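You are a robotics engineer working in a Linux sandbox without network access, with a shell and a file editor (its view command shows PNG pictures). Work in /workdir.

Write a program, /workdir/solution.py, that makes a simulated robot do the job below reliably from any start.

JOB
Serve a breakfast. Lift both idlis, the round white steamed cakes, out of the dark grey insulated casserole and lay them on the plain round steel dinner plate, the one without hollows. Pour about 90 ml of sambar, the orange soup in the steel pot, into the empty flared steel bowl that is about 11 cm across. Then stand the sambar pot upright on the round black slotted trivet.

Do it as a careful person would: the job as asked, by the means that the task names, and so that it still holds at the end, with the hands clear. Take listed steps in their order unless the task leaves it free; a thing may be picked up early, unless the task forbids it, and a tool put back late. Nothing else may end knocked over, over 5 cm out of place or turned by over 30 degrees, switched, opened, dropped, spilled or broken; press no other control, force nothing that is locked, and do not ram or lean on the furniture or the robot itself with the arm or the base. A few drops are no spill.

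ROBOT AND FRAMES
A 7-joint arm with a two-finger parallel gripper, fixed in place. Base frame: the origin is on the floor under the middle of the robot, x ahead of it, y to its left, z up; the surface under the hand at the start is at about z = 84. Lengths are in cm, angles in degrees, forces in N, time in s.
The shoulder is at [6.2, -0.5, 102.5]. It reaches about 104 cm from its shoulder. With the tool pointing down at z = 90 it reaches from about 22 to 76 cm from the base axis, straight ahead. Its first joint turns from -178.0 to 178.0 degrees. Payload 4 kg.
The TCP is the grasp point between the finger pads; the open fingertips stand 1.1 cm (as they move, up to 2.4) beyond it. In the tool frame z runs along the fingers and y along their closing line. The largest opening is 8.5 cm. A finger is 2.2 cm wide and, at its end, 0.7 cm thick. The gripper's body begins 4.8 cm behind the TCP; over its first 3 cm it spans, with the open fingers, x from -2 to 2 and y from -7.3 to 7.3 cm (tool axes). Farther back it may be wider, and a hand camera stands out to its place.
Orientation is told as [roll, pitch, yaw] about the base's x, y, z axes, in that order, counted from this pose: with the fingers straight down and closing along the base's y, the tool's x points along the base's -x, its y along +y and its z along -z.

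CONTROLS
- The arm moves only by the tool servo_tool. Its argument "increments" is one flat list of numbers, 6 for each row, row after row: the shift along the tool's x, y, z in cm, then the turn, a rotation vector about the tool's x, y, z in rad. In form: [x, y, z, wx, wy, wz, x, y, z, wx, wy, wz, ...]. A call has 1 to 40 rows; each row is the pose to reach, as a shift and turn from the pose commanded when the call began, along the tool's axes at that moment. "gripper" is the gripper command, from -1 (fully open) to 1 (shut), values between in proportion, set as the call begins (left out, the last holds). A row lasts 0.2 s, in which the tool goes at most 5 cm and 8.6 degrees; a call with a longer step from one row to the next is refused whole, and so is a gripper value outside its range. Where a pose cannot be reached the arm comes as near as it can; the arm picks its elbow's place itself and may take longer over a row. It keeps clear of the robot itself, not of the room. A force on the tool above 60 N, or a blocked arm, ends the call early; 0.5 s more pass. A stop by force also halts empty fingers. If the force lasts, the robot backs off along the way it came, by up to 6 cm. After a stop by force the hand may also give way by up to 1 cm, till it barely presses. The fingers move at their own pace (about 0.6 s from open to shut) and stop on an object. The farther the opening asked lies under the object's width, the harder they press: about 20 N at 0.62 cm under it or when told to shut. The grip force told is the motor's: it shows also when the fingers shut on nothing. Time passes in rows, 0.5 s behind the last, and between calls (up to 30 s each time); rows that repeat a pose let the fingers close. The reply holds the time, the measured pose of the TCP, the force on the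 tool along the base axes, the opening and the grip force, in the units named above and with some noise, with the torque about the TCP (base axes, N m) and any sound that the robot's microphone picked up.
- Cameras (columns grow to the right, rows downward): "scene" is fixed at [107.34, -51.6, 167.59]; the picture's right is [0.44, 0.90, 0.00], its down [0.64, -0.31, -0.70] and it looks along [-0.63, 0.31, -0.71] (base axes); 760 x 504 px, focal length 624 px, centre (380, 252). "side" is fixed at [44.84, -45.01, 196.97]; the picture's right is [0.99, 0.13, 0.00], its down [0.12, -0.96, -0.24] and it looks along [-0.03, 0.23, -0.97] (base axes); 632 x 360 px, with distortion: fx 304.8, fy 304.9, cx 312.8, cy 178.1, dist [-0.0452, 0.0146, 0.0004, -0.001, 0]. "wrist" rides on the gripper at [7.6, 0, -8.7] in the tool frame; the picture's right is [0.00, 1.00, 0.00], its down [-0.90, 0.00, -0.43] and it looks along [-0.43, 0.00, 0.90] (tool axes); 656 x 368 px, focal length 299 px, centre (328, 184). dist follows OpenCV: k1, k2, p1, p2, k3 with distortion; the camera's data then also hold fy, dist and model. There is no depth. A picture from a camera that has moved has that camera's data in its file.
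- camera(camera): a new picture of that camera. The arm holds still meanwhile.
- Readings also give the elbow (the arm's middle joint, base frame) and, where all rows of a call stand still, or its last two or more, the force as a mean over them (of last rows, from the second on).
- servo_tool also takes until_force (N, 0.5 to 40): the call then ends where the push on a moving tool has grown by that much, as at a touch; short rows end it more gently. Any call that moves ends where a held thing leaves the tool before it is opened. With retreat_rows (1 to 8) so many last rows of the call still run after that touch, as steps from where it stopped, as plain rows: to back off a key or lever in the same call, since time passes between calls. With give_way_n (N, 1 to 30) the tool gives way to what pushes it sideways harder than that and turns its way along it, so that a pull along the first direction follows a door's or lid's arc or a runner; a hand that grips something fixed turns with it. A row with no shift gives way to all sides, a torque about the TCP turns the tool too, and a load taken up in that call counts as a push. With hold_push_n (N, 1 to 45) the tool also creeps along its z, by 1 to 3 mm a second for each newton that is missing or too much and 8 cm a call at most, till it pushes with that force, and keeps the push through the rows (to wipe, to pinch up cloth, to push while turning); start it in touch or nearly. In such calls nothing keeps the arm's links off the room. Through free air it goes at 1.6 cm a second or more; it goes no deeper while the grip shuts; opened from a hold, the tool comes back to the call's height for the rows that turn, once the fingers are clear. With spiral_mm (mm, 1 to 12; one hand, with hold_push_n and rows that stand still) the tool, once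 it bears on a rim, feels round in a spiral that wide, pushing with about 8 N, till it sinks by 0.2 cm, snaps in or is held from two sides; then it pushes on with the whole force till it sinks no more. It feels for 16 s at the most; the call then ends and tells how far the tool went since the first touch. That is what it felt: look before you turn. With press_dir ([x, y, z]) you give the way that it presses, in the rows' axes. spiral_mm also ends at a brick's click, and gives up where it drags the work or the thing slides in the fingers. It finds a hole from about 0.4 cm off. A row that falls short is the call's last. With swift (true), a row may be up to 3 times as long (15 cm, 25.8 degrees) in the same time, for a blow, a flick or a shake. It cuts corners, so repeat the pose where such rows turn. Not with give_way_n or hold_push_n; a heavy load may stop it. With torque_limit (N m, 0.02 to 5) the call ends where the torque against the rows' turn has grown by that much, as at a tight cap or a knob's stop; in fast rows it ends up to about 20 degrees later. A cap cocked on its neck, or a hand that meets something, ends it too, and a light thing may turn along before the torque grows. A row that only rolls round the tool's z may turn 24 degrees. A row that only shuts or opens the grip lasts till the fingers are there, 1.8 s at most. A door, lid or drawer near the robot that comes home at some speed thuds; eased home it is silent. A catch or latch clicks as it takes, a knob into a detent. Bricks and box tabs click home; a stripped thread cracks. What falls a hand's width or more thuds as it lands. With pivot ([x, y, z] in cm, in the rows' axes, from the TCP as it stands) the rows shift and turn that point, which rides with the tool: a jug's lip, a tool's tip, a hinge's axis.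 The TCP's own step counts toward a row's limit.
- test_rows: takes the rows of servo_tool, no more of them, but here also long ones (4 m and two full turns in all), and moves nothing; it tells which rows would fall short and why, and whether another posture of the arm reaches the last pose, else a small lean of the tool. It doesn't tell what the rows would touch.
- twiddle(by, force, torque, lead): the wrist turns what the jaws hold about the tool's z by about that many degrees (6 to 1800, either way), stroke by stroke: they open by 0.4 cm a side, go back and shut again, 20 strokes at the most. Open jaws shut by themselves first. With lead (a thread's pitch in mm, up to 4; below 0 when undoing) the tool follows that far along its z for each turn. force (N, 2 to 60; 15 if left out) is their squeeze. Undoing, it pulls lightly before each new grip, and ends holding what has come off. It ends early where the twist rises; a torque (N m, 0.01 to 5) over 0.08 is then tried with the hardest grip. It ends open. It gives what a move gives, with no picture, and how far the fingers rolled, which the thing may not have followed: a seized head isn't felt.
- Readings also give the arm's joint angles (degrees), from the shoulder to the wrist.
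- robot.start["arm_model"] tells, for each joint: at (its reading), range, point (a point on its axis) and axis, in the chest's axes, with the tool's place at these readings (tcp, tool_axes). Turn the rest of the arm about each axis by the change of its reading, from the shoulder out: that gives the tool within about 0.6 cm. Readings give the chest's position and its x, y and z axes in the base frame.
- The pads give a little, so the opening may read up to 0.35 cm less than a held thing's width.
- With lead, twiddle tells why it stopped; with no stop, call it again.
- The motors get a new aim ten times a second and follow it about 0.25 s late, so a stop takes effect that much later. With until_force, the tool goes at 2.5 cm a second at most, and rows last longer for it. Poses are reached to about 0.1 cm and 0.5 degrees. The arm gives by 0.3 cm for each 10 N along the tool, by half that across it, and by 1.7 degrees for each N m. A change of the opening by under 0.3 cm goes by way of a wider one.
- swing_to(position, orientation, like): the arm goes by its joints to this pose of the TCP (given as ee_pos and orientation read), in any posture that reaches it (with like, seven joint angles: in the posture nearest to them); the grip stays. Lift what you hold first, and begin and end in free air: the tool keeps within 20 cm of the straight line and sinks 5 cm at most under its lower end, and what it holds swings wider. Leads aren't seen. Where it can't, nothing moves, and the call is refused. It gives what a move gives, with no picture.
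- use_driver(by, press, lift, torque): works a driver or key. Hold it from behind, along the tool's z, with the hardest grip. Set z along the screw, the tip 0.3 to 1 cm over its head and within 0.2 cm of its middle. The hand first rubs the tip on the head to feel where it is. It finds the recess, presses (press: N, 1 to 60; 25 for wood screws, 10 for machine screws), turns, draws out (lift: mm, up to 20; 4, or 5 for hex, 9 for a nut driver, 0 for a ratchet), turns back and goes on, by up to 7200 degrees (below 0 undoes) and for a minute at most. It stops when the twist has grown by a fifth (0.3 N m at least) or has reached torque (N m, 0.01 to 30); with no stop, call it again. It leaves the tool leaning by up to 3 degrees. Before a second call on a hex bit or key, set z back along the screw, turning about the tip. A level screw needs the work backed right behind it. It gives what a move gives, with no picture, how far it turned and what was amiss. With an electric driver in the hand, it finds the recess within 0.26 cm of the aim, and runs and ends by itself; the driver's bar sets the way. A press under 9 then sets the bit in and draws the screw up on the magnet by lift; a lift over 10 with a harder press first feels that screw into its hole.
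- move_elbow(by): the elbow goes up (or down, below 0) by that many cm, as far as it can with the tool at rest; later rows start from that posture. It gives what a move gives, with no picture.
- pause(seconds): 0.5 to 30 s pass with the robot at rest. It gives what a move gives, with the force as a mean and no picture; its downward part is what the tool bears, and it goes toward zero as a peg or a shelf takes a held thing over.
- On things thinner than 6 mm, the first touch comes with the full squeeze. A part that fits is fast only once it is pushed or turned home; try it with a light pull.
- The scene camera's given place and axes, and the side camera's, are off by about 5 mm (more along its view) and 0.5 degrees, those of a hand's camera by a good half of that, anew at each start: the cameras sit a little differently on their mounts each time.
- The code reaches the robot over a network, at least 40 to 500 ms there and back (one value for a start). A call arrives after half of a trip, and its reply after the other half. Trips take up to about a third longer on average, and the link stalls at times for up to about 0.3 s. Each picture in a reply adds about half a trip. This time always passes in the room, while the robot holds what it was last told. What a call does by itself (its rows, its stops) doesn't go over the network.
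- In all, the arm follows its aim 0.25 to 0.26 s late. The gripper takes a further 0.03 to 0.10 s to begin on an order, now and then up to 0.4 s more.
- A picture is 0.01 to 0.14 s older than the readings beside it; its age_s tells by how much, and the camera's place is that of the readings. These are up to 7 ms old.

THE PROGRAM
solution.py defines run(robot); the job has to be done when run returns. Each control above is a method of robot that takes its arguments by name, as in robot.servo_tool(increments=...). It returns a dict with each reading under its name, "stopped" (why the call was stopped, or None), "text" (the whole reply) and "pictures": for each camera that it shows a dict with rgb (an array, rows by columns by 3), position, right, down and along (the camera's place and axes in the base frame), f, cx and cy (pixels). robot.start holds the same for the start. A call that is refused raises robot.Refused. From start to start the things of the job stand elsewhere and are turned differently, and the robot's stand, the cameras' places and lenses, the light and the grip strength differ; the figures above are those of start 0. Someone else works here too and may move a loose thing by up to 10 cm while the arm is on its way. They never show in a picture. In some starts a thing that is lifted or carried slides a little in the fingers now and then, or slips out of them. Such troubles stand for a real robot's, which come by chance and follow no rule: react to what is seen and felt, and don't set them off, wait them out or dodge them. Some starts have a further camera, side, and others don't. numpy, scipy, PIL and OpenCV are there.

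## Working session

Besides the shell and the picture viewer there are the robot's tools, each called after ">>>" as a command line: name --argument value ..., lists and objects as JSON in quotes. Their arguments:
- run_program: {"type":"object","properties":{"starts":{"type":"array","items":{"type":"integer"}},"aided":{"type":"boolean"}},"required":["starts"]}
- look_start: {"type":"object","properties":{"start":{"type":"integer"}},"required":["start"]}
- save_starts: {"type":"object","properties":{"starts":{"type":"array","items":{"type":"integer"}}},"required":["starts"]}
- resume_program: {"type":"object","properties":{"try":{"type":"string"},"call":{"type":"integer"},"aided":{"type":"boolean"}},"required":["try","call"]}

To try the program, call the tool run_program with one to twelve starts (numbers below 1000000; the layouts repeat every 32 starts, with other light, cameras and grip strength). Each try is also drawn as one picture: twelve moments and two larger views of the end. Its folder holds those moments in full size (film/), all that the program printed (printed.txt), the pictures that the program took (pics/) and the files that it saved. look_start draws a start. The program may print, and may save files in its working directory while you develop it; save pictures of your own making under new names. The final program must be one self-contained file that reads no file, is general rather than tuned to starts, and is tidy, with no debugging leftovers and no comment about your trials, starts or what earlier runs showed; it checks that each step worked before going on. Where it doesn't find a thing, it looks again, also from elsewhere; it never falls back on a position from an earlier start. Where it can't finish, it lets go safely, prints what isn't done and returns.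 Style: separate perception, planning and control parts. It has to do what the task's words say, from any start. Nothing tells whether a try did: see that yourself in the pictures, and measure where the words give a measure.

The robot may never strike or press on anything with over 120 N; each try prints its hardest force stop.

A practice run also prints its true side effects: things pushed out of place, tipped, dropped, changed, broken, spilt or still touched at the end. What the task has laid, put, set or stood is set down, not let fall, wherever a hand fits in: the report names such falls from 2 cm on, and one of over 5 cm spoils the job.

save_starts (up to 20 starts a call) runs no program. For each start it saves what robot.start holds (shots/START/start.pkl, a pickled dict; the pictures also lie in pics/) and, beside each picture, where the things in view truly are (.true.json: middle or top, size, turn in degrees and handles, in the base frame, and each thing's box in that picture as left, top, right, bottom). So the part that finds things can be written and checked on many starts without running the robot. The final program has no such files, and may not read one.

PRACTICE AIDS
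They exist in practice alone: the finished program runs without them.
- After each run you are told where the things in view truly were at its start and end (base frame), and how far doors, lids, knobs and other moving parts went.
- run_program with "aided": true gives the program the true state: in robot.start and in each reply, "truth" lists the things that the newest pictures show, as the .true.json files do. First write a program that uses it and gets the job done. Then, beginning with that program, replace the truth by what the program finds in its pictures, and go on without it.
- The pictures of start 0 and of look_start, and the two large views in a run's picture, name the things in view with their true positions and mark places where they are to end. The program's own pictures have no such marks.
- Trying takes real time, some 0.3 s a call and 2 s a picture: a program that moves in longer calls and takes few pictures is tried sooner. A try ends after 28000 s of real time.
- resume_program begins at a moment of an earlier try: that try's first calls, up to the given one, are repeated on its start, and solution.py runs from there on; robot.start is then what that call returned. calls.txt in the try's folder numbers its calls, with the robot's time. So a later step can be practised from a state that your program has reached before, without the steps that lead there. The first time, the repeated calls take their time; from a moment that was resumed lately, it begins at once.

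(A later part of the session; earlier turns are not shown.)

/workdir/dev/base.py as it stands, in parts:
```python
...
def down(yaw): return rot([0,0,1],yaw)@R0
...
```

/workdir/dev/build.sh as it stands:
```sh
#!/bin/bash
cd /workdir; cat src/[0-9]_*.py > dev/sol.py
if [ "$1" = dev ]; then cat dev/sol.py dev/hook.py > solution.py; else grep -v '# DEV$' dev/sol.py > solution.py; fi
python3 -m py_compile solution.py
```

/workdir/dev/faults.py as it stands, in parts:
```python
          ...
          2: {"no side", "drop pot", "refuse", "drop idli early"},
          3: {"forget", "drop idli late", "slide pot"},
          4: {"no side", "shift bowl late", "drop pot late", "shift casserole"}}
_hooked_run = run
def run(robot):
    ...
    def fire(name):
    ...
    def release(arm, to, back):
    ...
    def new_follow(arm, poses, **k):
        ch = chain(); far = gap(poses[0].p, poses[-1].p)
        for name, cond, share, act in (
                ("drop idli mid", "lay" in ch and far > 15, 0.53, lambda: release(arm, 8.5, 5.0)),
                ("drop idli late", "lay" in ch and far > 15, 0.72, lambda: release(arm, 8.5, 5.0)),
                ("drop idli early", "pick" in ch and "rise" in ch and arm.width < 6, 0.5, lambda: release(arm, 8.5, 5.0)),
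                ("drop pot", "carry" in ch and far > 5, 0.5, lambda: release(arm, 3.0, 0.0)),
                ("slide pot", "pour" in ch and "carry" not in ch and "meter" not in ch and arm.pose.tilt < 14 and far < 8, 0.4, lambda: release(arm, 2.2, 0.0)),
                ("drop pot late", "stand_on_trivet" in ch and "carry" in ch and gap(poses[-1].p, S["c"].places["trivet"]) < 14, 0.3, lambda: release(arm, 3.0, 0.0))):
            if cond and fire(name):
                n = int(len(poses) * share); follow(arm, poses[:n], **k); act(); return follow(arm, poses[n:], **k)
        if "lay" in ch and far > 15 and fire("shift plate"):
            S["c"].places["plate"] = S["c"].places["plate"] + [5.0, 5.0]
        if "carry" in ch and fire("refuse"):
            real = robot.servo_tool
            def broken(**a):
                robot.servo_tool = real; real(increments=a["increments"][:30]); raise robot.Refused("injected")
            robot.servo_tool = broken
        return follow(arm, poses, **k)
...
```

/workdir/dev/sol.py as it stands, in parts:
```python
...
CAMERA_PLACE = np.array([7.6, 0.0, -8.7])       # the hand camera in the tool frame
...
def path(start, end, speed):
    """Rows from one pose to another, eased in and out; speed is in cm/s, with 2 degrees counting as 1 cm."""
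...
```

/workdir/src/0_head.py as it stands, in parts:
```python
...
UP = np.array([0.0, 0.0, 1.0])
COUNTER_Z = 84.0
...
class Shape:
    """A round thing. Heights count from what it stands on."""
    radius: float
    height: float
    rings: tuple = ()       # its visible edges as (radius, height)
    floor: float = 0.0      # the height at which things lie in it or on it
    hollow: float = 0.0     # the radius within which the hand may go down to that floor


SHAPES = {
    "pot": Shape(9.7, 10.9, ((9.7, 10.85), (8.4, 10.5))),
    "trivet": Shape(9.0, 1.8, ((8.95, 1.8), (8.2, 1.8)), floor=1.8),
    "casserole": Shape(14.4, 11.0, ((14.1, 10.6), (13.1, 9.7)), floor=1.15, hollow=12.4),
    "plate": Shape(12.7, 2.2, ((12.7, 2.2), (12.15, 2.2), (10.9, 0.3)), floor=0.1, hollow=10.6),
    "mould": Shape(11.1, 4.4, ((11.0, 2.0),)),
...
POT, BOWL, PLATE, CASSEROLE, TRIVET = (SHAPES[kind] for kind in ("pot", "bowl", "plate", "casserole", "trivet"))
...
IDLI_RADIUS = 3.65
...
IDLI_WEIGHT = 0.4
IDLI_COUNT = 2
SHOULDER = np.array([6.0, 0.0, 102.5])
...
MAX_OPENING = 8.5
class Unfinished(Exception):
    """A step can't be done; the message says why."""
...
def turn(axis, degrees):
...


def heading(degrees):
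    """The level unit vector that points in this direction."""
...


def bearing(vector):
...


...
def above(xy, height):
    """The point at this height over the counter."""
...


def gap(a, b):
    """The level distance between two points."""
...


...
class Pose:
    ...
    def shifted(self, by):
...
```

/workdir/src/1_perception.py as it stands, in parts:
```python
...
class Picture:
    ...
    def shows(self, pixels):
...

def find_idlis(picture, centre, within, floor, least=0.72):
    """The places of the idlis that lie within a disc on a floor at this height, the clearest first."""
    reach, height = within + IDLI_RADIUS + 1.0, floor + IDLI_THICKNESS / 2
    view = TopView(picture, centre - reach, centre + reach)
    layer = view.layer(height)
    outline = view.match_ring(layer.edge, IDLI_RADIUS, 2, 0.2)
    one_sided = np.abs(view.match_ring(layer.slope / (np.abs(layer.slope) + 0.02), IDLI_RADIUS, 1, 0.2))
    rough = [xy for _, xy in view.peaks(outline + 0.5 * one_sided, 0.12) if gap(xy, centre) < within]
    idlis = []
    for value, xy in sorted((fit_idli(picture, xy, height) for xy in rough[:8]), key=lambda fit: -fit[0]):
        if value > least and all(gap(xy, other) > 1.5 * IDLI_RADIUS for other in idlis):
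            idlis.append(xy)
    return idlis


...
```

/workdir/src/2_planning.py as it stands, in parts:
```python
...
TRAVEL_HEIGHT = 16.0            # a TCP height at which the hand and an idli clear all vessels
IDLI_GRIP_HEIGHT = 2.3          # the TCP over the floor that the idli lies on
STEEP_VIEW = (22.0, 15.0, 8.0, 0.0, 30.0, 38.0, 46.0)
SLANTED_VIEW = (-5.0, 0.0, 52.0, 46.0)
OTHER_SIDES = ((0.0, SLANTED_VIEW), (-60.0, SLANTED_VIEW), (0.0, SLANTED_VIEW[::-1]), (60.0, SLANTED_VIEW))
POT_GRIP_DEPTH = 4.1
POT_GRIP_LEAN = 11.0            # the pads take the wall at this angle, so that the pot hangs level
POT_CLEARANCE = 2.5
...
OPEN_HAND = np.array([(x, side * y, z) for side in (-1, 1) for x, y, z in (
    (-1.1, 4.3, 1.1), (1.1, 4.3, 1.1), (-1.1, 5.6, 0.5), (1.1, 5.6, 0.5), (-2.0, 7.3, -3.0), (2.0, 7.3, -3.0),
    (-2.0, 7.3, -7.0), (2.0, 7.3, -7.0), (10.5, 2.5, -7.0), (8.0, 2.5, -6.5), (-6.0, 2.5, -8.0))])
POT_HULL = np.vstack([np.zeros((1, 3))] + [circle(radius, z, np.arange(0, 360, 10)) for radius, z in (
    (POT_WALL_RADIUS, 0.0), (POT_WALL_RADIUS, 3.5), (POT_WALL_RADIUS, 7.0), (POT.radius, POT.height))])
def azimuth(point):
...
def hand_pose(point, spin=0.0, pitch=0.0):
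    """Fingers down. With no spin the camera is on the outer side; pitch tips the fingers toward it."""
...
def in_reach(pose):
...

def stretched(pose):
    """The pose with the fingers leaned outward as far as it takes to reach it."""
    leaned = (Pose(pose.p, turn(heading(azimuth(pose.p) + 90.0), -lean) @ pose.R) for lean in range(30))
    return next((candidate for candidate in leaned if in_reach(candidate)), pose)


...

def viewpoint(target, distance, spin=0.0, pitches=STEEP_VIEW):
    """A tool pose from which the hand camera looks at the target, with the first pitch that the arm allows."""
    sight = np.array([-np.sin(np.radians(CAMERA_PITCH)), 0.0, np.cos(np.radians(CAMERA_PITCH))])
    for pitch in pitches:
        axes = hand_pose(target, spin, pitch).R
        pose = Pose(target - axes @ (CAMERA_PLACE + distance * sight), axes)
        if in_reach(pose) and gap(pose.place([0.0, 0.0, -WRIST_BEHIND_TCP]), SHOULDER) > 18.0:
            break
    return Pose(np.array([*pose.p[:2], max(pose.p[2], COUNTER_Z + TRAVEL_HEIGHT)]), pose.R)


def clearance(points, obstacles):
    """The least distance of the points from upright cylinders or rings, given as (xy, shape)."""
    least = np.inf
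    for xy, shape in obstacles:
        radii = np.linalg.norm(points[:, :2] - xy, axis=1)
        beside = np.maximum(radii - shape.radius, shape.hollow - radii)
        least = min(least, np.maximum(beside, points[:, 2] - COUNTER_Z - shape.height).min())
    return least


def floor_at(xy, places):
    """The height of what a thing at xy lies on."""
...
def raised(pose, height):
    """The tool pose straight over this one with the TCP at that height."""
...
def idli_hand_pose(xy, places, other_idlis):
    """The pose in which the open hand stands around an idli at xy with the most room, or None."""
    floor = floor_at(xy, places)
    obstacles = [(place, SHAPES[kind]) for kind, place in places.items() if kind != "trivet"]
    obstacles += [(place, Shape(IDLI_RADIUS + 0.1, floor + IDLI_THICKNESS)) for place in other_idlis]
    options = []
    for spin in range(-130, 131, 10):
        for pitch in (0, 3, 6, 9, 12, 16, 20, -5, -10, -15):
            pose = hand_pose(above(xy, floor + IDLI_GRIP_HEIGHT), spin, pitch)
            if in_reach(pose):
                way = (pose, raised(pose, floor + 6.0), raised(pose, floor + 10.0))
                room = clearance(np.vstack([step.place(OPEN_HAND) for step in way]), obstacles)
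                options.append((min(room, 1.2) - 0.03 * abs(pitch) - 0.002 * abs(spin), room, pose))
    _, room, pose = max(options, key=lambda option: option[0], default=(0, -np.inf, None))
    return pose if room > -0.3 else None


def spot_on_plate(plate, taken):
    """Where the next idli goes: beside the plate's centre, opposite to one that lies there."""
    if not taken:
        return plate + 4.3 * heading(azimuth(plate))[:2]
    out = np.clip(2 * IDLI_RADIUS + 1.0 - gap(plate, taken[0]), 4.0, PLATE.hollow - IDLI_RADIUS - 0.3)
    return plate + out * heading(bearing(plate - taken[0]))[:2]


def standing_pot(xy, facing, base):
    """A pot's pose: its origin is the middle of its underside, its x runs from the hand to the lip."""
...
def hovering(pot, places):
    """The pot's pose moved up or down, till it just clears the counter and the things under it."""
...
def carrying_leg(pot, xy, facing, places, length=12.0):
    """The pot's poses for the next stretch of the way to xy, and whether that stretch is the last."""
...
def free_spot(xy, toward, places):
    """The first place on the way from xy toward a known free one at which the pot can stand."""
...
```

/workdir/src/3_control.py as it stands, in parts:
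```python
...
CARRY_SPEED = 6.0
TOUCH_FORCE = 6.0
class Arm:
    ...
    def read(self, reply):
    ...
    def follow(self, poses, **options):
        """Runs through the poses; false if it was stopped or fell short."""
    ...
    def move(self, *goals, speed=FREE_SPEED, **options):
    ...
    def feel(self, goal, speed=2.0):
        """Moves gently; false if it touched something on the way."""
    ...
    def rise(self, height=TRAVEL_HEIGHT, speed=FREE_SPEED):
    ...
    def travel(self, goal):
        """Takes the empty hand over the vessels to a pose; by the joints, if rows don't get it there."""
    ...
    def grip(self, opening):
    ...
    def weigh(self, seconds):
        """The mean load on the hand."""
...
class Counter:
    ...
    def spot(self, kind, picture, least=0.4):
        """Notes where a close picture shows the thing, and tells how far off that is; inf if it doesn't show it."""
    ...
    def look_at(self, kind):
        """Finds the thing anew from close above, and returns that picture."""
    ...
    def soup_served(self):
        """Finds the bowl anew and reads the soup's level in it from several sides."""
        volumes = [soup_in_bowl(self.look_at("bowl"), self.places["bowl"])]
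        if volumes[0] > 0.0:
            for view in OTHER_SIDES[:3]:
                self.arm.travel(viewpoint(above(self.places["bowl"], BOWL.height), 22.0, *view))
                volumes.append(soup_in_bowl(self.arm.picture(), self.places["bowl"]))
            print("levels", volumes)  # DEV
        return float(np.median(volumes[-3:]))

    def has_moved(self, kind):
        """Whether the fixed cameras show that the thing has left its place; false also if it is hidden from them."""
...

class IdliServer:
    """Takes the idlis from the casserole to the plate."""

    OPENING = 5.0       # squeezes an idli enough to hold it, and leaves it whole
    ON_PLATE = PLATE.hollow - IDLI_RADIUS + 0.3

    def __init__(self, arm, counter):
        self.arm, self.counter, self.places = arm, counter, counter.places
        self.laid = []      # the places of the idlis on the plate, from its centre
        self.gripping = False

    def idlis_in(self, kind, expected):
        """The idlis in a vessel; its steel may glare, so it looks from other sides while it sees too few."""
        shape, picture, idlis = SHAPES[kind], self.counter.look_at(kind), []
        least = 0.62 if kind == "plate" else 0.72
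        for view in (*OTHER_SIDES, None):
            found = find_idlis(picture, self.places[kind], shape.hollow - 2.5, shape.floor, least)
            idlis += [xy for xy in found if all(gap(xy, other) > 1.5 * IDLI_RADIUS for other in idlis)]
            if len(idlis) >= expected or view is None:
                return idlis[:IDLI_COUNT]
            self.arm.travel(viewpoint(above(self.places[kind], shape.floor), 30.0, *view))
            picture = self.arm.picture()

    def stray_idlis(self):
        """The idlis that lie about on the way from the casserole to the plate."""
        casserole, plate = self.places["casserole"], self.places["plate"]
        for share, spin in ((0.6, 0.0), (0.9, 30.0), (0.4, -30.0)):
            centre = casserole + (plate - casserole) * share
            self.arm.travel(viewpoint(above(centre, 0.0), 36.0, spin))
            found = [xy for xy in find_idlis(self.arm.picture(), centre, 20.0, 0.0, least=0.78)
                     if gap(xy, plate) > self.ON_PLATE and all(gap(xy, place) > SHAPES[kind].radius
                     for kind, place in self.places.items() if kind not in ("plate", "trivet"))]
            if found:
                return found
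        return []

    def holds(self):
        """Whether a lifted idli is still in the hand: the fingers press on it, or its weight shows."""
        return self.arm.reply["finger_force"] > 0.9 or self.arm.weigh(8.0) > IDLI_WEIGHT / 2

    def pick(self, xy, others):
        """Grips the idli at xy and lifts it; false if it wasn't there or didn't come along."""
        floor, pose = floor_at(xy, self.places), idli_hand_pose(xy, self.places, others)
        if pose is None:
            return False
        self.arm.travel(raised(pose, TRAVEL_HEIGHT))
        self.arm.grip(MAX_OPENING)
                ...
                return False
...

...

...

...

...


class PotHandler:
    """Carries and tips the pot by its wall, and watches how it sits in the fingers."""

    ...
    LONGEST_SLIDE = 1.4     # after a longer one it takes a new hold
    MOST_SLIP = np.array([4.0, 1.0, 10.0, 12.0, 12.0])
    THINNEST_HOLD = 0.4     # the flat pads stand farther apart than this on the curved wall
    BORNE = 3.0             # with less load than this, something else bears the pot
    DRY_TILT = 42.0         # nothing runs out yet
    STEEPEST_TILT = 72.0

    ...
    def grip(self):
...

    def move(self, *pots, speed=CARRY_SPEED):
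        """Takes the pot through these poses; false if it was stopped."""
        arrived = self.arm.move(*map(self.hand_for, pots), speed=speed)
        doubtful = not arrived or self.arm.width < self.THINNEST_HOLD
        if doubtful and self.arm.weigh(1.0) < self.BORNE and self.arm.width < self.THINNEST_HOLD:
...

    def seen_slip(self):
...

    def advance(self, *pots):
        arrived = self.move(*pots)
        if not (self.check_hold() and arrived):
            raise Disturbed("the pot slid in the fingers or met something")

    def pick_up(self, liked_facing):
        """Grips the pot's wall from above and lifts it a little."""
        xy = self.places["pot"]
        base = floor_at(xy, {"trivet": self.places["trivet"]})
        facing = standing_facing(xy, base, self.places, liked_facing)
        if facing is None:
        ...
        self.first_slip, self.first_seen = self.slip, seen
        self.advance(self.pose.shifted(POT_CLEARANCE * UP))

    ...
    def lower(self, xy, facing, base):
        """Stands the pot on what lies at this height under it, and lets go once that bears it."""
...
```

```bash
cd /workdir; cp -r src /tmp/src_022; python3 - <<'E'
import re
def sub(f,a,b):
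    s=open(f).read(); assert s.count(a)==1,(f,a,s.count(a)); open(f,'w').write(s.replace(a,b))
H,P,PL,C,T=['src/'+n for n in ('0_head.py','1_perception.py','2_planning.py','3_control.py','4_task.py')]
sub(H,"""    hollow: float = 0.0     # the radius within which the hand may go down to that floor
""","""    hollow: float = 0.0     # the radius within which the hand may go down to that floor
    flare: float = 0.0      # how much that radius grows with each cm of height
""")
sub(H,"floor=0.1, hollow=10.6),","floor=0.1, hollow=10.6, flare=0.65),")
sub(PL,"""STEEP_VIEW = (22.0, 15.0, 8.0, 0.0, 30.0, 38.0, 46.0)
SLANTED_VIEW = (-5.0, 0.0, 52.0, 46.0)
OTHER_SIDES = ((0.0, SLANTED_VIEW), (-60.0, SLANTED_VIEW), (0.0, SLANTED_VIEW[::-1]), (60.0, SLANTED_VIEW))
""","""SLANTED_VIEWS = ((-70.0, 0.0), (0.0, 38.0), (70.0, 0.0), (0.0, -5.0))       # the hand's spin and pitch
""")
sub(PL,"""POT_HULL =""","""CLOSING_TIPS = np.array([(x, side * y, z) for side in (-1, 1) for x in (-1.1, 1.1)
                         for y, z in ((2.6, 2.1), (3.3, 2.1), (4.2, 1.7))])
POT_HULL =""")
sub(PL,'''def stretched(pose):
    """The pose with the fingers leaned outward as far as it takes to reach it."""
    leaned = (Pose(pose.p, turn(heading(azimuth(pose.p) + 90.0), -lean) @ pose.R) for lean in range(30))
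    return next((candidate for candidate in leaned if in_reach(candidate)), pose)
''','''def leaned(pose, degrees):
    """The pose with the fingers tipped away from the robot."""
    return Pose(pose.p, turn(heading(azimuth(pose.p) + 90.0), -degrees) @ pose.R)


def stretched(pose):
    """The pose with the fingers leaned outward as far as it takes to reach it."""
    return next(filter(in_reach, (leaned(pose, degrees) for degrees in range(30))), pose)
''')
sub(PL,'''def viewpoint(target, distance, spin=0.0, pitches=STEEP_VIEW):
    """A tool pose from which the hand camera looks at the target, with the first pitch that the arm allows."""
''','''def viewpoint(target, distance, spin=0.0, pitch=22.0):
    """A tool pose from which the hand camera looks at the target, leaned as far as the arm needs."""
''')
sub(PL,'''    for pitch in pitches:
        axes = hand_pose(target, spin, pitch).R
''','''    for lean in (0.0, -7.0, 8.0, -14.0, 16.0, -22.0, 24.0):
        axes = leaned(hand_pose(target, spin, pitch), lean).R
''')
sub(PL,'''        radii = np.linalg.norm(points[:, :2] - xy, axis=1)
        beside = np.maximum(radii - shape.radius, shape.hollow - radii)
        least = min(least, np.maximum(beside, points[:, 2] - COUNTER_Z - shape.height).min())
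''','''        radii, heights = np.linalg.norm(points[:, :2] - xy, axis=1), points[:, 2] - COUNTER_Z
        beside = np.maximum(radii - shape.radius, shape.hollow + shape.flare * heights - radii)
        least = min(least, np.maximum(beside, heights - shape.height).min())
''')
sub(PL,'''                room = clearance(np.vstack([step.place(OPEN_HAND) for step in way]), obstacles)
''','''                swept = np.vstack([step.place(OPEN_HAND) for step in way] + [pose.place(CLOSING_TIPS)])
                room = clearance(swept, obstacles)
''')
sub(C,"for view in OTHER_SIDES[:3]:","for view in SLANTED_VIEWS[:3]:")
s=open(C).read()
a=s.index("class IdliServer"); b=s.index("class PotHandler")
s=s[:a]+'''class IdliServer:
    """Takes the idlis from the casserole to the plate."""

    OPENING = 5.0       # squeezes an idli enough to hold it, and leaves it whole
    WITHIN = 10.0       # how far from the centre of the plate or the casserole an idli can lie

    def __init__(self, arm, counter):
        self.arm, self.counter, self.places = arm, counter, counter.places
        self.offsets = []       # the places of the idlis on the plate, from its centre
        self.gripping = False

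    @property
    def laid(self):
        return [self.places["plate"] + offset for offset in self.offsets]

    def idlis_in(self, kind, expected):
        """The idlis in a vessel; its steel may glare, so it looks from other sides while it sees too few."""
        floor, picture, idlis = SHAPES[kind].floor, self.counter.look_at(kind), []
        least = 0.62 if kind == "plate" else 0.72
        for view in (*SLANTED_VIEWS, None):
            found = find_idlis(picture, self.places[kind], self.WITHIN, floor, least)
            idlis += [xy for xy in found if is_another_idli(xy, idlis)]
            if len(idlis) >= expected or view is None:
                return idlis[:IDLI_COUNT]
            self.arm.travel(viewpoint(above(self.places[kind], floor), 30.0, *view))
            picture = self.arm.picture()

    def stray_idlis(self):
        """The idlis that lie about on the way from the casserole to the plate."""
        casserole, plate = self.places["casserole"], self.places["plate"]
        vessels = [(place, self.WITHIN if kind == "plate" else SHAPES[kind].radius)
                   for kind, place in self.places.items() if kind != "trivet"]
        for share, spin in ((0.6, 0.0), (0.9, 30.0), (0.4, -30.0)):
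            centre = casserole + (plate - casserole) * share
            self.arm.travel(viewpoint(above(centre, 0.0), 36.0, spin))
            found = [xy for xy in find_idlis(self.arm.picture(), centre, 20.0, 0.0, least=0.78)
                     if all(gap(xy, place) > radius for place, radius in vessels)]
            if found:
                return found
        return []

    def holds(self):
        """Whether a lifted idli is still in the hand: the fingers press on it, or its weight shows."""
        return self.arm.reply["finger_force"] > 0.9 or self.arm.weigh(8.0) > IDLI_WEIGHT / 2

    def pick(self, xy, others):
        """Grips the idli at xy and lifts it; false if it wasn't there or didn't come along."""
        floor, pose = floor_at(xy, self.places), idli_hand_pose(xy, self.places, others)
        if pose is None:
            return False
        self.arm.travel(raised(pose, TRAVEL_HEIGHT))
        self.arm.grip(MAX_OPENING)
        for height in (floor + 6.5, pose.p[2] - COUNTER_Z):
            seen = find_idlis(self.arm.picture(), xy, 1.8, floor, least=0.65)
            if not (seen and self.arm.feel(raised(Pose(above(seen[0], 0.0), pose.R), height))):
                return False
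        self.arm.grip(self.OPENING)
        self.gripping = True
        return self.arm.rise(speed=CARRY_SPEED) and self.holds()

    def lay(self):
        """Lays the idli in the hand on the plate; false if it was lost on the way."""
        for _ in range(4):
            pose = idli_hand_pose(spot_on_plate(self.places["plate"], self.laid), self.places, self.laid)
            if pose is None:
                raise Unfinished("the hand has no room over the plate")
            if not (self.arm.move(raised(pose, TRAVEL_HEIGHT), speed=1.5 * CARRY_SPEED) and self.holds()):
                return False
            off = self.counter.spot("plate", self.arm.picture(), least=0.3)
            if off < 1.2 or (off == np.inf and not self.counter.has_moved("plate")):
                break
        if not (self.arm.move(raised(pose, PLATE.floor + 6.0), speed=CARRY_SPEED) and self.holds()):
            return False
        self.arm.feel(pose.shifted(0.15 * UP))
        self.offsets.append(pose.p[:2] - self.places["plate"])
        self.let_go()
        return True

    def let_go(self):
        self.arm.grip(MAX_OPENING - 0.5)
        self.gripping = False

    def put_down(self):
        """Opens the fingers; an idli that is still in them is first laid on whatever is under it."""
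        if self.gripping:
            if self.holds():
                self.arm.feel(raised(self.arm.pose, floor_at(self.arm.pose.p, self.places) + IDLI_GRIP_HEIGHT))
            self.let_go()

    def serve(self):
        """Goes on till the plate shows both idlis; one that falls onto it is taken up again and laid down."""
        self.counter.look_at("plate")
        fallen = []
        for _ in range(4 * IDLI_COUNT):
            missing = max(IDLI_COUNT - len(self.offsets), 1)
            waiting = fallen or self.idlis_in("casserole", missing) or self.stray_idlis()
            if not waiting:
                break
            waiting.sort(key=lambda xy: gap(xy, SHOULDER))
            lost = self.pick(waiting[0], waiting[1:] + self.laid) and not self.lay()
            self.put_down()
            self.arm.rise(speed=CARRY_SPEED)
            seen = self.idlis_in("plate", len(self.offsets) + lost)
            fallen = [xy for xy in seen if lost and is_another_idli(xy, self.laid)]
            if not fallen and len(seen) >= len(self.offsets):
                self.offsets = [xy - self.places["plate"] for xy in seen]
                if len(seen) == IDLI_COUNT:
                    return
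        if waiting or len(self.offsets) < IDLI_COUNT:
            raise Unfinished("an idli is missing from the plate")


'''+s[b:]
open(C,'w').write(s)
sub(P,'''def find_idlis(picture''','''def is_another_idli(xy, idlis):
    return all(gap(xy, other) > 1.5 * IDLI_RADIUS for other in idlis)


def find_idlis(picture''')
sub(P,"if value > least and all(gap(xy, other) > 1.5 * IDLI_RADIUS for other in idlis):","if value > least and is_another_idli(xy, idlis):")
sub(PL,'''    out = np.clip(2 * IDLI_RADIUS + 1.0 - gap(plate, taken[0]), 4.0, PLATE.hollow - IDLI_RADIUS - 0.3)
    return plate + out * heading(bearing(plate - taken[0]))[:2]''','''    out = np.clip(2 * IDLI_RADIUS + 1.0 - gap(plate, taken[-1]), 4.0, PLATE.hollow - IDLI_RADIUS - 0.3)
    return plate + out * heading(bearing(plate - taken[-1]))[:2]''')
E
dev/build.sh dev; cat dev/c8.py | head -40; cat dev/c12.py
```

```text
import sys,glob,gzip,pickle,os; sys.path.insert(0,'/workdir/dev')
from sol import *
# collects idli test cases: (name, picture data, centre, within, floor, true xys)
C=[]
for f in sorted(glob.glob('runs/0[12]*/log.pkl*')):
    if f[5:8]<'017' or f[5:8]=='019': continue
    L=pickle.load(gzip.open(f) if f.endswith('gz') else open(f,'rb'))
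    for i,(t,c,rep,m) in enumerate(L):
        if c!='wrist' or not ('idlis_in' in t or 'pick<' in t): continue
        T=[np.array(x['centre'][:2]) for x in rep['truth'] if x['name']=='idli']
        pic=Picture(rep['pictures'][c])
        if 'pick<' in t:
            xy=min(T,key=lambda p:gap(p,m['ee_pos'])); C.append((f"{f[5:-8]} {i} pick",rep['pictures'][c],xy+[.2,-.2],1.8,CASSEROLE.floor,[xy])); continue
        ves=[(np.array(x.get('centre',x.get('top'))),x['name']) for x in rep['truth'] if x['name'] in('steel plate','insulated casserole')]
        ves=[v for v in ves if np.linalg.norm(pic.project(v[0])-[328,184])<110]
        if ves and ves[0][1]=='steel plate': xy=ves[0][0][:2]; C.append((f"{f[5:-8]} {i} plate",rep['pictures'][c],xy,7.25,PLATE.floor,[t for t in T if gap(t,xy)<10]))
        else:
            T=[t for t in T if t[0]>55]; xy=ves[0][0][:2] if ves else np.array([T[0][0],T[0][1]+(4.4 if len(T)==1 or T[0][1]<T[1][1] else -4.4)])
            C.append((f"{f[5:-8]} {i} cass",rep['pictures'][c],xy,9.9,CASSEROLE.floor,T))
pickle.dump(C,open('/tmp/idli_cases.pkl','wb')); print(len(C))
import sys; sys.path.insert(0,'/workdir/dev')
from sol import *
for cas in ([70.7,-34.1],[60.7,-24.1]):
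    cas=np.array(cas); places={'casserole':cas,'mould':cas+[3.9,27],'plate':np.array([38.,-49])}
    for r in (4.5,6.5,8.3):
        row=[]
        for a in range(0,360,30):
            xy=cas+r*heading(a+azimuth(cas))[:2]; p=idli_hand_pose(xy,places,[])
            row.append('  --  ' if p is None else f"{coordinates(p)[3]:4.0f}/{p.tilt:<2.0f}")
        print(cas,r,' '.join(row))
```

```bash
cd /workdir; python3 dev/c12.py; cat > dev/d3.py <<'E'
import sys; sys.path.insert(0,'/workdir/dev')
from sol import *
plate=np.array([36.,-48]); places={'casserole':np.array([65.,-29]),'plate':plate,'trivet':np.array([36.,-22])}
for r in (4,7,8.4,9.4,10,12,13,14.5,16.4):
    row=[]
    for a in range(0,360,45):
        xy=plate+r*heading(a)[:2]; p=idli_hand_pose(xy,places,[])
        row.append('  --  ' if p is None else f"{abs(np.degrees(np.arccos(abs(p.R[:,1]@heading(a))))):3.0f}/{p.tilt:<2.0f}")
    print(r,' '.join(row))
for kind,d,h,rs in (('cass',30,1.15,(58,66,74)),('plate',30,.1,(44,60,73)),('bowl',22,5.5,(28,35,50,70))):
    for r in rs:
        t=above(SHOULDER[:2]+r*heading(-20)[:2],h); out=[]
        for v in ((0,22),)+SLANTED_VIEWS:
            p=viewpoint(t,d,*v); eye=p.place(CAMERA_PLACE); s=t-eye
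            out.append(f"{in_reach(p):d} slant{np.degrees(np.arccos(-s[2]/np.linalg.norm(s))):3.0f} z{p.p[2]-84:3.0f} t{p.tilt:3.0f}")
        print(kind,r,' | '.join(out))
E
python3 dev/d3.py; cat dev/c9.py; sed -i 's/xy,7.25,PLATE/xy,10.0,PLATE/; s/xy,9.9,CASS/xy,10.0,CASS/; s/if f\[5:8\]<.017. or f\[5:8\]==.019.: continue/if f[5:8]<"017" or f[5:8] in ("019","022"): continue/' dev/c8.py; python3 dev/c8.py
```

```text
[ 70.7 -34.1] 4.5    0/16    0/16   20/16 -130/10  -60/3   -10/0     0/0    10/0    60/3   130/10  -20/16    0/16
[ 70.7 -34.1] 6.5    0/20   20/20   50/20   70/20  -60/0   -30/5     0/5    30/5    60/0   -70/20  -50/20  -20/20
[ 70.7 -34.1] 8.3    0/20   20/20   --     --    -90/0   -10/0     0/5    10/0   -90/0    --     --    -20/20
[ 60.7 -24.1] 4.5    0/12 -130/0  -100/0   -70/0   -40/0   -10/0     0/0    10/0    40/0    70/0   100/0   130/0 
[ 60.7 -24.1] 6.5    0/20   20/20 -120/10 -100/10  -60/10  -30/10    0/10   30/10   60/10  100/10  120/10  -20/20
[ 60.7 -24.1] 8.3    0/20   50/0    30/0    80/20  -90/3   -10/0     0/15   10/0    90/3   -80/20  -30/0   -50/0 
4  35/0    9/0   56/0   76/0   28/0   17/0   60/0   78/0 
7  78/0   86/0   84/0   85/0   86/0   80/0   81/0   78/0 
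8.4  89/0   86/0   87/0   85/0   86/0   89/0   88/0   89/0 
9.4  89/0    --     --     --     --     --     --     --  
10   0/0    3/0    2/0    4/0    3/0    2/0    3/0    1/0 
12   1/0    1/0    0/0    4/0    1/0    4/0    3/0    1/0 
13   2/0    0/0    1/0    3/0    0/0    5/0    4/0    1/0 
14.5  87/9   88/10  88/10  87/10  88/10  86/9   86/12  90/6 
16.4  86/0   74/5   66/0   72/0   66/0   68/0   75/3   80/6 
cass 58 1 slant  3 z 20 t 22 | 1 slant 25 z 20 t  0 | 1 slant 13 z 19 t 38 | 1 slant 25 z 20 t  0 | 1 slant 23 z 20 t  3
cass 66 1 slant  3 z 20 t 22 | 1 slant 24 z 20 t  8 | 1 slant 13 z 19 t 38 | 1 slant 24 z 20 t  8 | 1 slant 14 z 20 t 11
cass 74 1 slant  3 z 20 t 22 | 1 slant 25 z 19 t 16 | 1 slant 13 z 19 t 38 | 1 slant 25 z 19 t 16 | 1 slant  7 z 20 t 19
plate 44 1 slant  3 z 19 t 22 | 1 slant 25 z 18 t  0 | 1 slant  6 z 19 t 31 | 1 slant 25 z 18 t  0 | 1 slant 31 z 18 t  5
plate 60 1 slant  3 z 19 t 22 | 1 slant 25 z 18 t  0 | 1 slant 13 z 18 t 38 | 1 slant 25 z 18 t  0 | 1 slant 22 z 19 t  3
plate 73 1 slant  3 z 19 t 22 | 1 slant 25 z 18 t 16 | 1 slant 13 z 18 t 38 | 1 slant 25 z 18 t 16 | 1 slant  7 z 19 t 19
bowl 28 1 slant 11 z 17 t 15 | 1 slant 25 z 17 t  0 | 1 slant 10 z 17 t 16 | 1 slant 25 z 17 t  0 | 1 slant 31 z 16 t  5
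bowl 35 1 slant  4 z 17 t 22 | 1 slant 25 z 17 t  0 | 1 slant 10 z 17 t 16 | 1 slant 25 z 17 t  0 | 1 slant 31 z 16 t  5
bowl 50 1 slant  4 z 17 t 22 | 1 slant 25 z 17 t  0 | 1 slant 12 z 16 t 38 | 1 slant 25 z 17 t  0 | 1 slant 31 z 16 t  5
bowl 70 1 slant  4 z 17 t 22 | 1 slant 24 z 17 t  8 | 1 slant 12 z 16 t 38 | 1 slant 24 z 17 t  8 | 1 slant 15 z 17 t 11
import sys,pickle; sys.path.insert(0,'/workdir/dev')
import sol; from sol import *
from multiprocessing import Pool
cv2.setNumThreads(1)
C=pickle.load(open('/tmp/idli_cases.pkl','rb'))
inner=sol.fit_idli; seen={}
def fi(*a):
    v,xy=inner(*a); seen[tuple(xy)]=v; return v,xy
sol.fit_idli=fi
def one(k):
    n,d,xy,within,floor,T=C[k]
    f=find_idlis(Picture(d),xy,within,floor,0.1)
    tr=[max([seen[tuple(p)] for p in f if gap(p,t)<1.2],default=0) for t in T]
    fa=max([seen[tuple(p)] for p in f if all(gap(p,t)>=1.2 for t in T)],default=0)
    return n,tr,fa
if __name__=='__main__':
    R=Pool(2).map(one,range(len(C)))
    for kind in ('plate','cass','pick'):
        r=[x for x in R if x[0].endswith(kind)]
        print(kind,len(r),'true low',[(round(v,2),n[:-5]) for v,n in sorted((min(t),n) for n,t,_ in r if t)[:7]])
        print('   false high',[(round(v,2),n[:-5]) for v,n in sorted(((f,n) for n,_,f in r),reverse=True)[:5]])
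160
```

```bash
cd /workdir; time python3 dev/c9.py
```

```text
plate 48 true low [(0, '017_start10 11 '), (0, '017_start10 5 '), (0.58, '021_start19/lo 5 '), (0.63, '021_start25/lo 5 '), (0.69, '021_start25/lo 12 '), (0.7, '021_start19/lo 11 '), (0.7, '021_start17/lo 5 ')]
   false high [(0.52, '017_start22 5 '), (0.5, '021_start24/lo 5 '), (0.49, '021_start14/lo 17 '), (0.49, '021_start17/lo 6 '), (0.48, '021_start25/lo 13 ')]
cass 38 true low [(0.65, '021_start27/lo 1'), (0.75, '021_start27/lo 7'), (0.77, '020_start13 1'), (0.79, '017_start23 6'), (0.8, '017_start23 1'), (0.8, '020_start13 6'), (0.81, '021_start17/lo 7')]
   false high [(0.65, '021_start25/lo 8'), (0.54, '017_start0 1'), (0.51, '021_start27/lo 2'), (0.51, '017_start0 6'), (0.5, '017_start22 6')]
pick 74 true low [(0.79, '021_start24/lo 7'), (0.83, '021_start24/lo 8'), (0.85, '017_start22 8'), (0.87, '021_start19/lo 9'), (0.88, '017_start22 7'), (0.9, '021_start14/lo 14'), (0.91, '021_start19/lo 8')]
   false high [(0, '021_start27/lo 9'), (0, '021_start27/lo 8'), (0, '021_start27/lo 4'), (0, '021_start27/lo 3'), (0, '021_start26/lo 8')]
real	0m24.514s
user	0m45.809s
sys	0m1.349s
```

```bash
cd /workdir; python3 - <<'E'
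def sub(f,a,b):
    s=open(f).read(); assert s.count(a)==1,(f,a,s.count(a)); open(f,'w').write(s.replace(a,b))
H,P,PL,C,T=['src/'+n for n in ('0_head.py','1_perception.py','2_planning.py','3_control.py','4_task.py')]
sub(C,'''    def move(self, *pots, speed=CARRY_SPEED):
        """Takes the pot through these poses; false if it was stopped."""
        arrived = self.arm.move(*map(self.hand_for, pots), speed=speed)
''','''    def base_at(self, xy):
        """The height of what the pot stands on at xy."""
        return floor_at(xy, {"trivet": self.places["trivet"]})

    def move(self, *pots, speed=CARRY_SPEED, **options):
        """Takes the pot through these poses; false if it was stopped."""
        arrived = self.arm.move(*map(self.hand_for, pots), speed=speed, **options)
''')
sub(C,'''    def advance(self, *pots):
        arrived = self.move(*pots)
''','''    def advance(self, *pots, until_force=TOUCH_FORCE):
        """Takes the pot on by feel, and sees that it still sits well."""
        arrived = self.move(*pots, until_force=until_force)
''')
sub(C,'''        xy = self.places["pot"]
        base = floor_at(xy, {"trivet": self.places["trivet"]})
''','''        xy, base = self.places["pot"], self.base_at(self.places["pot"])
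''')
sub(C,"self.advance(self.pose.shifted(POT_CLEARANCE * UP))","self.advance(self.pose.shifted(POT_CLEARANCE * UP), until_force=self.MOST_LOAD)")
sub(C,'''    BORNE = 3.0             # with less load than this, something else bears the pot
''','''    BORNE = 3.0             # with less load than this, something else bears the pot
    MOST_LOAD = 25.0
''')
sub(C,'''    def put_down(self):
        """Stands the pot on the nearest free part of the counter, if it is in the hand."""
        if not self.holding:
            return
        places, facing = self.places, bearing(self.pose.R[:, 0])
        with suppress(Disturbed):
            self.move(hovering(standing_pot(self.pose.p, facing, 0.0), places))
            spot, last = free_spot(self.pose.p[:2], self.home, places), False
            while not last:
                pots, last = carrying_leg(self.pose, spot, facing, places)
                last = not self.move(*pots) or last
                self.slip = self.seen_slip()
            self.lower(self.pose.p[:2], facing, floor_at(self.pose.p, {"trivet": places["trivet"]}))
''','''    def stands(self):
        """Whether the pot in the hand rests level on the counter or the trivet."""
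        low = self.pose.p[2] < COUNTER_Z + self.base_at(self.pose.p) + 1.5
        return low and self.pose.tilt < 8.0 and self.arm.weigh(1.0) < self.BORNE

    def put_down(self):
        """Stands the pot on the nearest free part of the counter, if it is in the hand."""
        if self.holding and self.stands():
            self.let_go()
        if not self.holding:
            return
        places, facing = self.places, bearing(self.pose.R[:, 0])
        with suppress(Disturbed):
            self.move(hovering(standing_pot(self.pose.p, facing, 0.0), places))
            spot, last = free_spot(self.pose.p[:2], self.home, places), False
            while not last:
                pots, last = carrying_leg(self.pose, spot, facing, places)
                last = not self.move(*pots, until_force=TOUCH_FORCE) or last
                self.slip = self.seen_slip()
            self.lower(self.pose.p[:2], facing, self.base_at(self.pose.p))
''')
sub(C,"MOST_SLIP = np.array([4.0, 1.0, 10.0, 12.0, 12.0])","MOST_SLIP = np.array([4.5, 1.0, 10.0, 12.0, 12.0])")

# faults: a release inside a running call is not possible, so the pot is loosened and the rest of the leg runs on
s=open('dev/faults.py').read()
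s=s.replace('''3: {"forget", "drop idli late", "slide pot"},''','''3: {"drop idli late", "slide pot"},
          5: {"drop idli centre"}, 6: {"drop idli second", "no side"},''')
s=s.replace('''4: {"no side", "shift bowl late", "drop pot late", "shift casserole"}''','''4: {"no side", "drop pot late"}''')
s=s.replace('''                ("drop idli early",''','''                ("drop idli centre", "lay" in ch and far > 15, 0.9, lambda: release(arm, 8.5, 5.0)),
                ("drop idli second", "lay" in ch and far > 15 and S.get("laid"), 0.68, lambda: release(arm, 8.5, 5.0)),
                ("drop idli early",''')
s=s.replace('''        if "lay" in ch and far > 15 and fire("shift plate")''','''        if "lay" in ch and "feel" in ch: S["laid"] = True
        if "lay" in ch and far > 15 and fire("shift plate")''')
s=s.replace('''follow(arm, poses[:n], **k); act(); return follow(arm, poses[n:], **k)''','''follow(arm, poses[:n], **k); act(); return False if "pot" in name else follow(arm, poses[n:], **k)''')
open('dev/faults.py','w').write(s)
E
dev/build.sh dev; cat dev/faults.py >> solution.py; python3 -m py_compile solution.py
```

```text
(no output)
```

```bash
cd /workdir; python3 - <<'E'
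s=open('dev/faults.py').read()
s=s.replace('''                n = int(len(poses) * share); follow''','''                if name == "drop pot late":
                    n = int(len(poses) * share); follow(arm, poses[:n], **k); ok = follow(arm, poses[n:], gripper=1 - 2 * 2.6 / 8.5, **k); arm.grip(0.0); return ok
                n = int(len(poses) * share); follow''')
s=s.replace('"slide pot", "pour" in ch and "carry" not in ch and "meter" not in ch and arm.pose.tilt < 14 and far < 8','"slide pot", "pour" in ch and "carry" not in ch and "meter" not in ch and arm.pose.tilt < 14 and far < 8')
open('dev/faults.py','w').write(s)
E
dev/build.sh dev; cat dev/faults.py >> solution.py; python3 -m py_compile solution.py
```

```text
(no output)
```

>>> run_program --starts '[3,4,5,6]' --aided true

```text
start 3: the program ran to its end; ended at 749 s after 243 calls; force stops 0; side effects: none; picture: runs/023_start3/film.png
truly, at the start (base frame, cm): idli middle [65.9, -24.6, 86.5]; steel plate top [34.3, -43.1, 84.1], turned 0.0 degrees; idli middle [65.7, -33.5, 86.5]; sambar pot middle [44.5, 4.2, 89.4], turned -82.0 degrees; flared coffee bowl middle [39.9, 29.6, 86.7], turned -19.0 degrees; trivet top [37.9, -18.6, 85.8], turned -172.0 degrees; trivet middle [37.9, -18.6, 84.9], turned -172.0 degrees; steel plate middle [34.3, -43.1, 85.1], turned 0.0 degrees
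truly, at the end (base frame, cm): idli middle [36.8, -46.9, 85.6]; steel plate top [34.3, -43.1, 84.1], turned 0.0 degrees; idli middle [32.3, -39.7, 85.6]; sambar pot middle [38.6, -17.5, 91.2], turned -89.0 degrees; flared coffee bowl middle [39.9, 29.6, 86.7], turned -19.0 degrees; trivet top [37.9, -18.6, 85.8], turned -172.0 degrees; trivet middle [37.9, -18.6, 84.9], turned -172.0 degrees; steel plate middle [34.3, -43.1, 85.1], turned 0.0 degrees; insulated casserole middle [65.7, -29.1, 89.5], turned -90.0 degrees
FAULT drop idli late
Going on after a disturbance: the pot slid in the fingers or met something.
FAULT slide pot
Going on after a disturbance: the pot slid in the fingers or met something.
The bowl holds 89 ml by weight, 83 ml by its level.
The breakfast is served.
unfired set()

start 4: the program ran to its end; ended at 616 s after 192 calls; force stops 0; side effects: none; picture: runs/023_start4/film.png
truly, at the start (base frame, cm): idli middle [70.9, -24.6, 86.5]; steel plate top [38.8, -45.7, 84.1], turned 10.0 degrees; idli middle [70.7, -33.5, 86.5]; sambar pot middle [47.3, 7.9, 89.4], turned 40.0 degrees; flared coffee bowl middle [57.6, 33.2, 86.7], turned 47.0 degrees; trivet top [39.8, -18.8, 85.8], turned 173.0 degrees; trivet middle [39.8, -18.8, 84.9], turned 173.0 degrees; small idli plate middle [74.6, -2.1, 86.2], turned -90.0 degrees
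truly, at the end (base frame, cm): idli middle [41.0, -48.9, 85.6]; steel plate top [38.8, -45.7, 84.1], turned 10.0 degrees; idli middle [35.8, -41.7, 85.6]; sambar pot middle [40.0, -19.1, 91.2], turned -3.0 degrees; flared coffee bowl middle [57.6, 33.2, 86.7], turned 47.0 degrees; trivet top [39.8, -18.8, 85.8], turned 173.0 degrees; trivet middle [39.8, -18.8, 84.9], turned 173.0 degrees; steel plate middle [38.8, -45.7, 85.1], turned 10.0 degrees; insulated casserole middle [70.7, -29.1, 89.5], turned -90.0 degrees
FAULT no side
FAULT drop pot late
Going on after a disturbance: the pot slid in the fingers or met something.
The bowl holds 91 ml by weight, 86 ml by its level.
The breakfast is served.
unfired set()

start 5: the program ran to its end; ended at 708 s after 213 calls; force stops 0; side effects: none; picture: runs/023_start5/film.png
truly, at the start (base frame, cm): idli middle [60.9, -24.6, 86.5]; steel plate top [33.0, -44.0, 84.1], turned -90.0 degrees; idli middle [60.7, -33.5, 86.5]; sambar pot middle [27.6, 5.6, 89.4], turned 65.0 degrees; flared coffee bowl middle [24.2, 47.2, 86.7], turned -72.0 degrees; trivet top [31.0, -19.0, 85.8], turned -90.0 degrees; small idli plate middle [64.6, -2.1, 86.2], turned -90.0 degrees; trivet middle [31.0, -19.0, 84.9], turned -90.0 degrees; insulated casserole middle [60.7, -29.1, 89.5], turned -90.0 degrees
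truly, at the end (base frame, cm): idli middle [35.6, -47.8, 85.6]; steel plate top [33.0, -44.0, 84.1], turned -90.0 degrees; idli middle [31.1, -40.7, 85.6]; sambar pot middle [31.2, -18.8, 91.2], turned 2.0 degrees; flared coffee bowl middle [24.2, 47.2, 86.7], turned -72.0 degrees; trivet top [31.0, -19.0, 85.8], turned -90.0 degrees; trivet middle [31.0, -19.0, 84.9], turned -90.0 degrees; steel plate middle [33.0, -44.0, 85.1], turned -90.0 degrees; insulated casserole middle [60.7, -29.1, 89.5], turned -90.0 degrees
truly, parts that move: top drawer slides from 0 (shut) to 465 (open) mm: 0 at the start, 0 to 0 on the way, 0 at the end
FAULT drop idli centre
The bowl holds 95 ml by weight, 100 ml by its level.
The breakfast is served.
unfired set()

start 6: the program ran to its end; ended at 676 s after 201 calls; force stops 0; side effects: none; picture: runs/023_start6/film.png
truly, at the start (base frame, cm): idli middle [65.9, -19.6, 86.5]; steel plate top [36.1, -51.8, 84.1], turned -96.0 degrees; idli middle [65.7, -28.5, 86.5]; sambar pot middle [35.5, 8.2, 89.4], turned 13.0 degrees; flared coffee bowl middle [42.1, 50.7, 86.7], turned 63.0 degrees; trivet top [36.0, -14.0, 85.8], turned -90.0 degrees; trivet middle [36.0, -14.0, 84.9], turned -90.0 degrees; small idli plate middle [69.6, 2.9, 86.2], turned -90.0 degrees
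truly, at the end (base frame, cm): idli middle [38.7, -55.5, 85.6]; steel plate top [36.1, -51.8, 84.1], turned -96.0 degrees; idli middle [34.0, -48.5, 85.6]; sambar pot middle [36.4, -14.1, 91.2], turned -30.0 degrees; flared coffee bowl middle [42.1, 50.7, 86.7], turned 63.0 degrees; trivet top [36.0, -14.0, 85.8], turned -90.0 degrees; trivet middle [36.0, -14.0, 84.9], turned -90.0 degrees; insulated casserole middle [65.7, -24.1, 89.5], turned -90.0 degrees
FAULT no side
FAULT drop idli second
The bowl holds 90 ml by weight, 77 ml by its level.
The breakfast is served.
unfired set()
```

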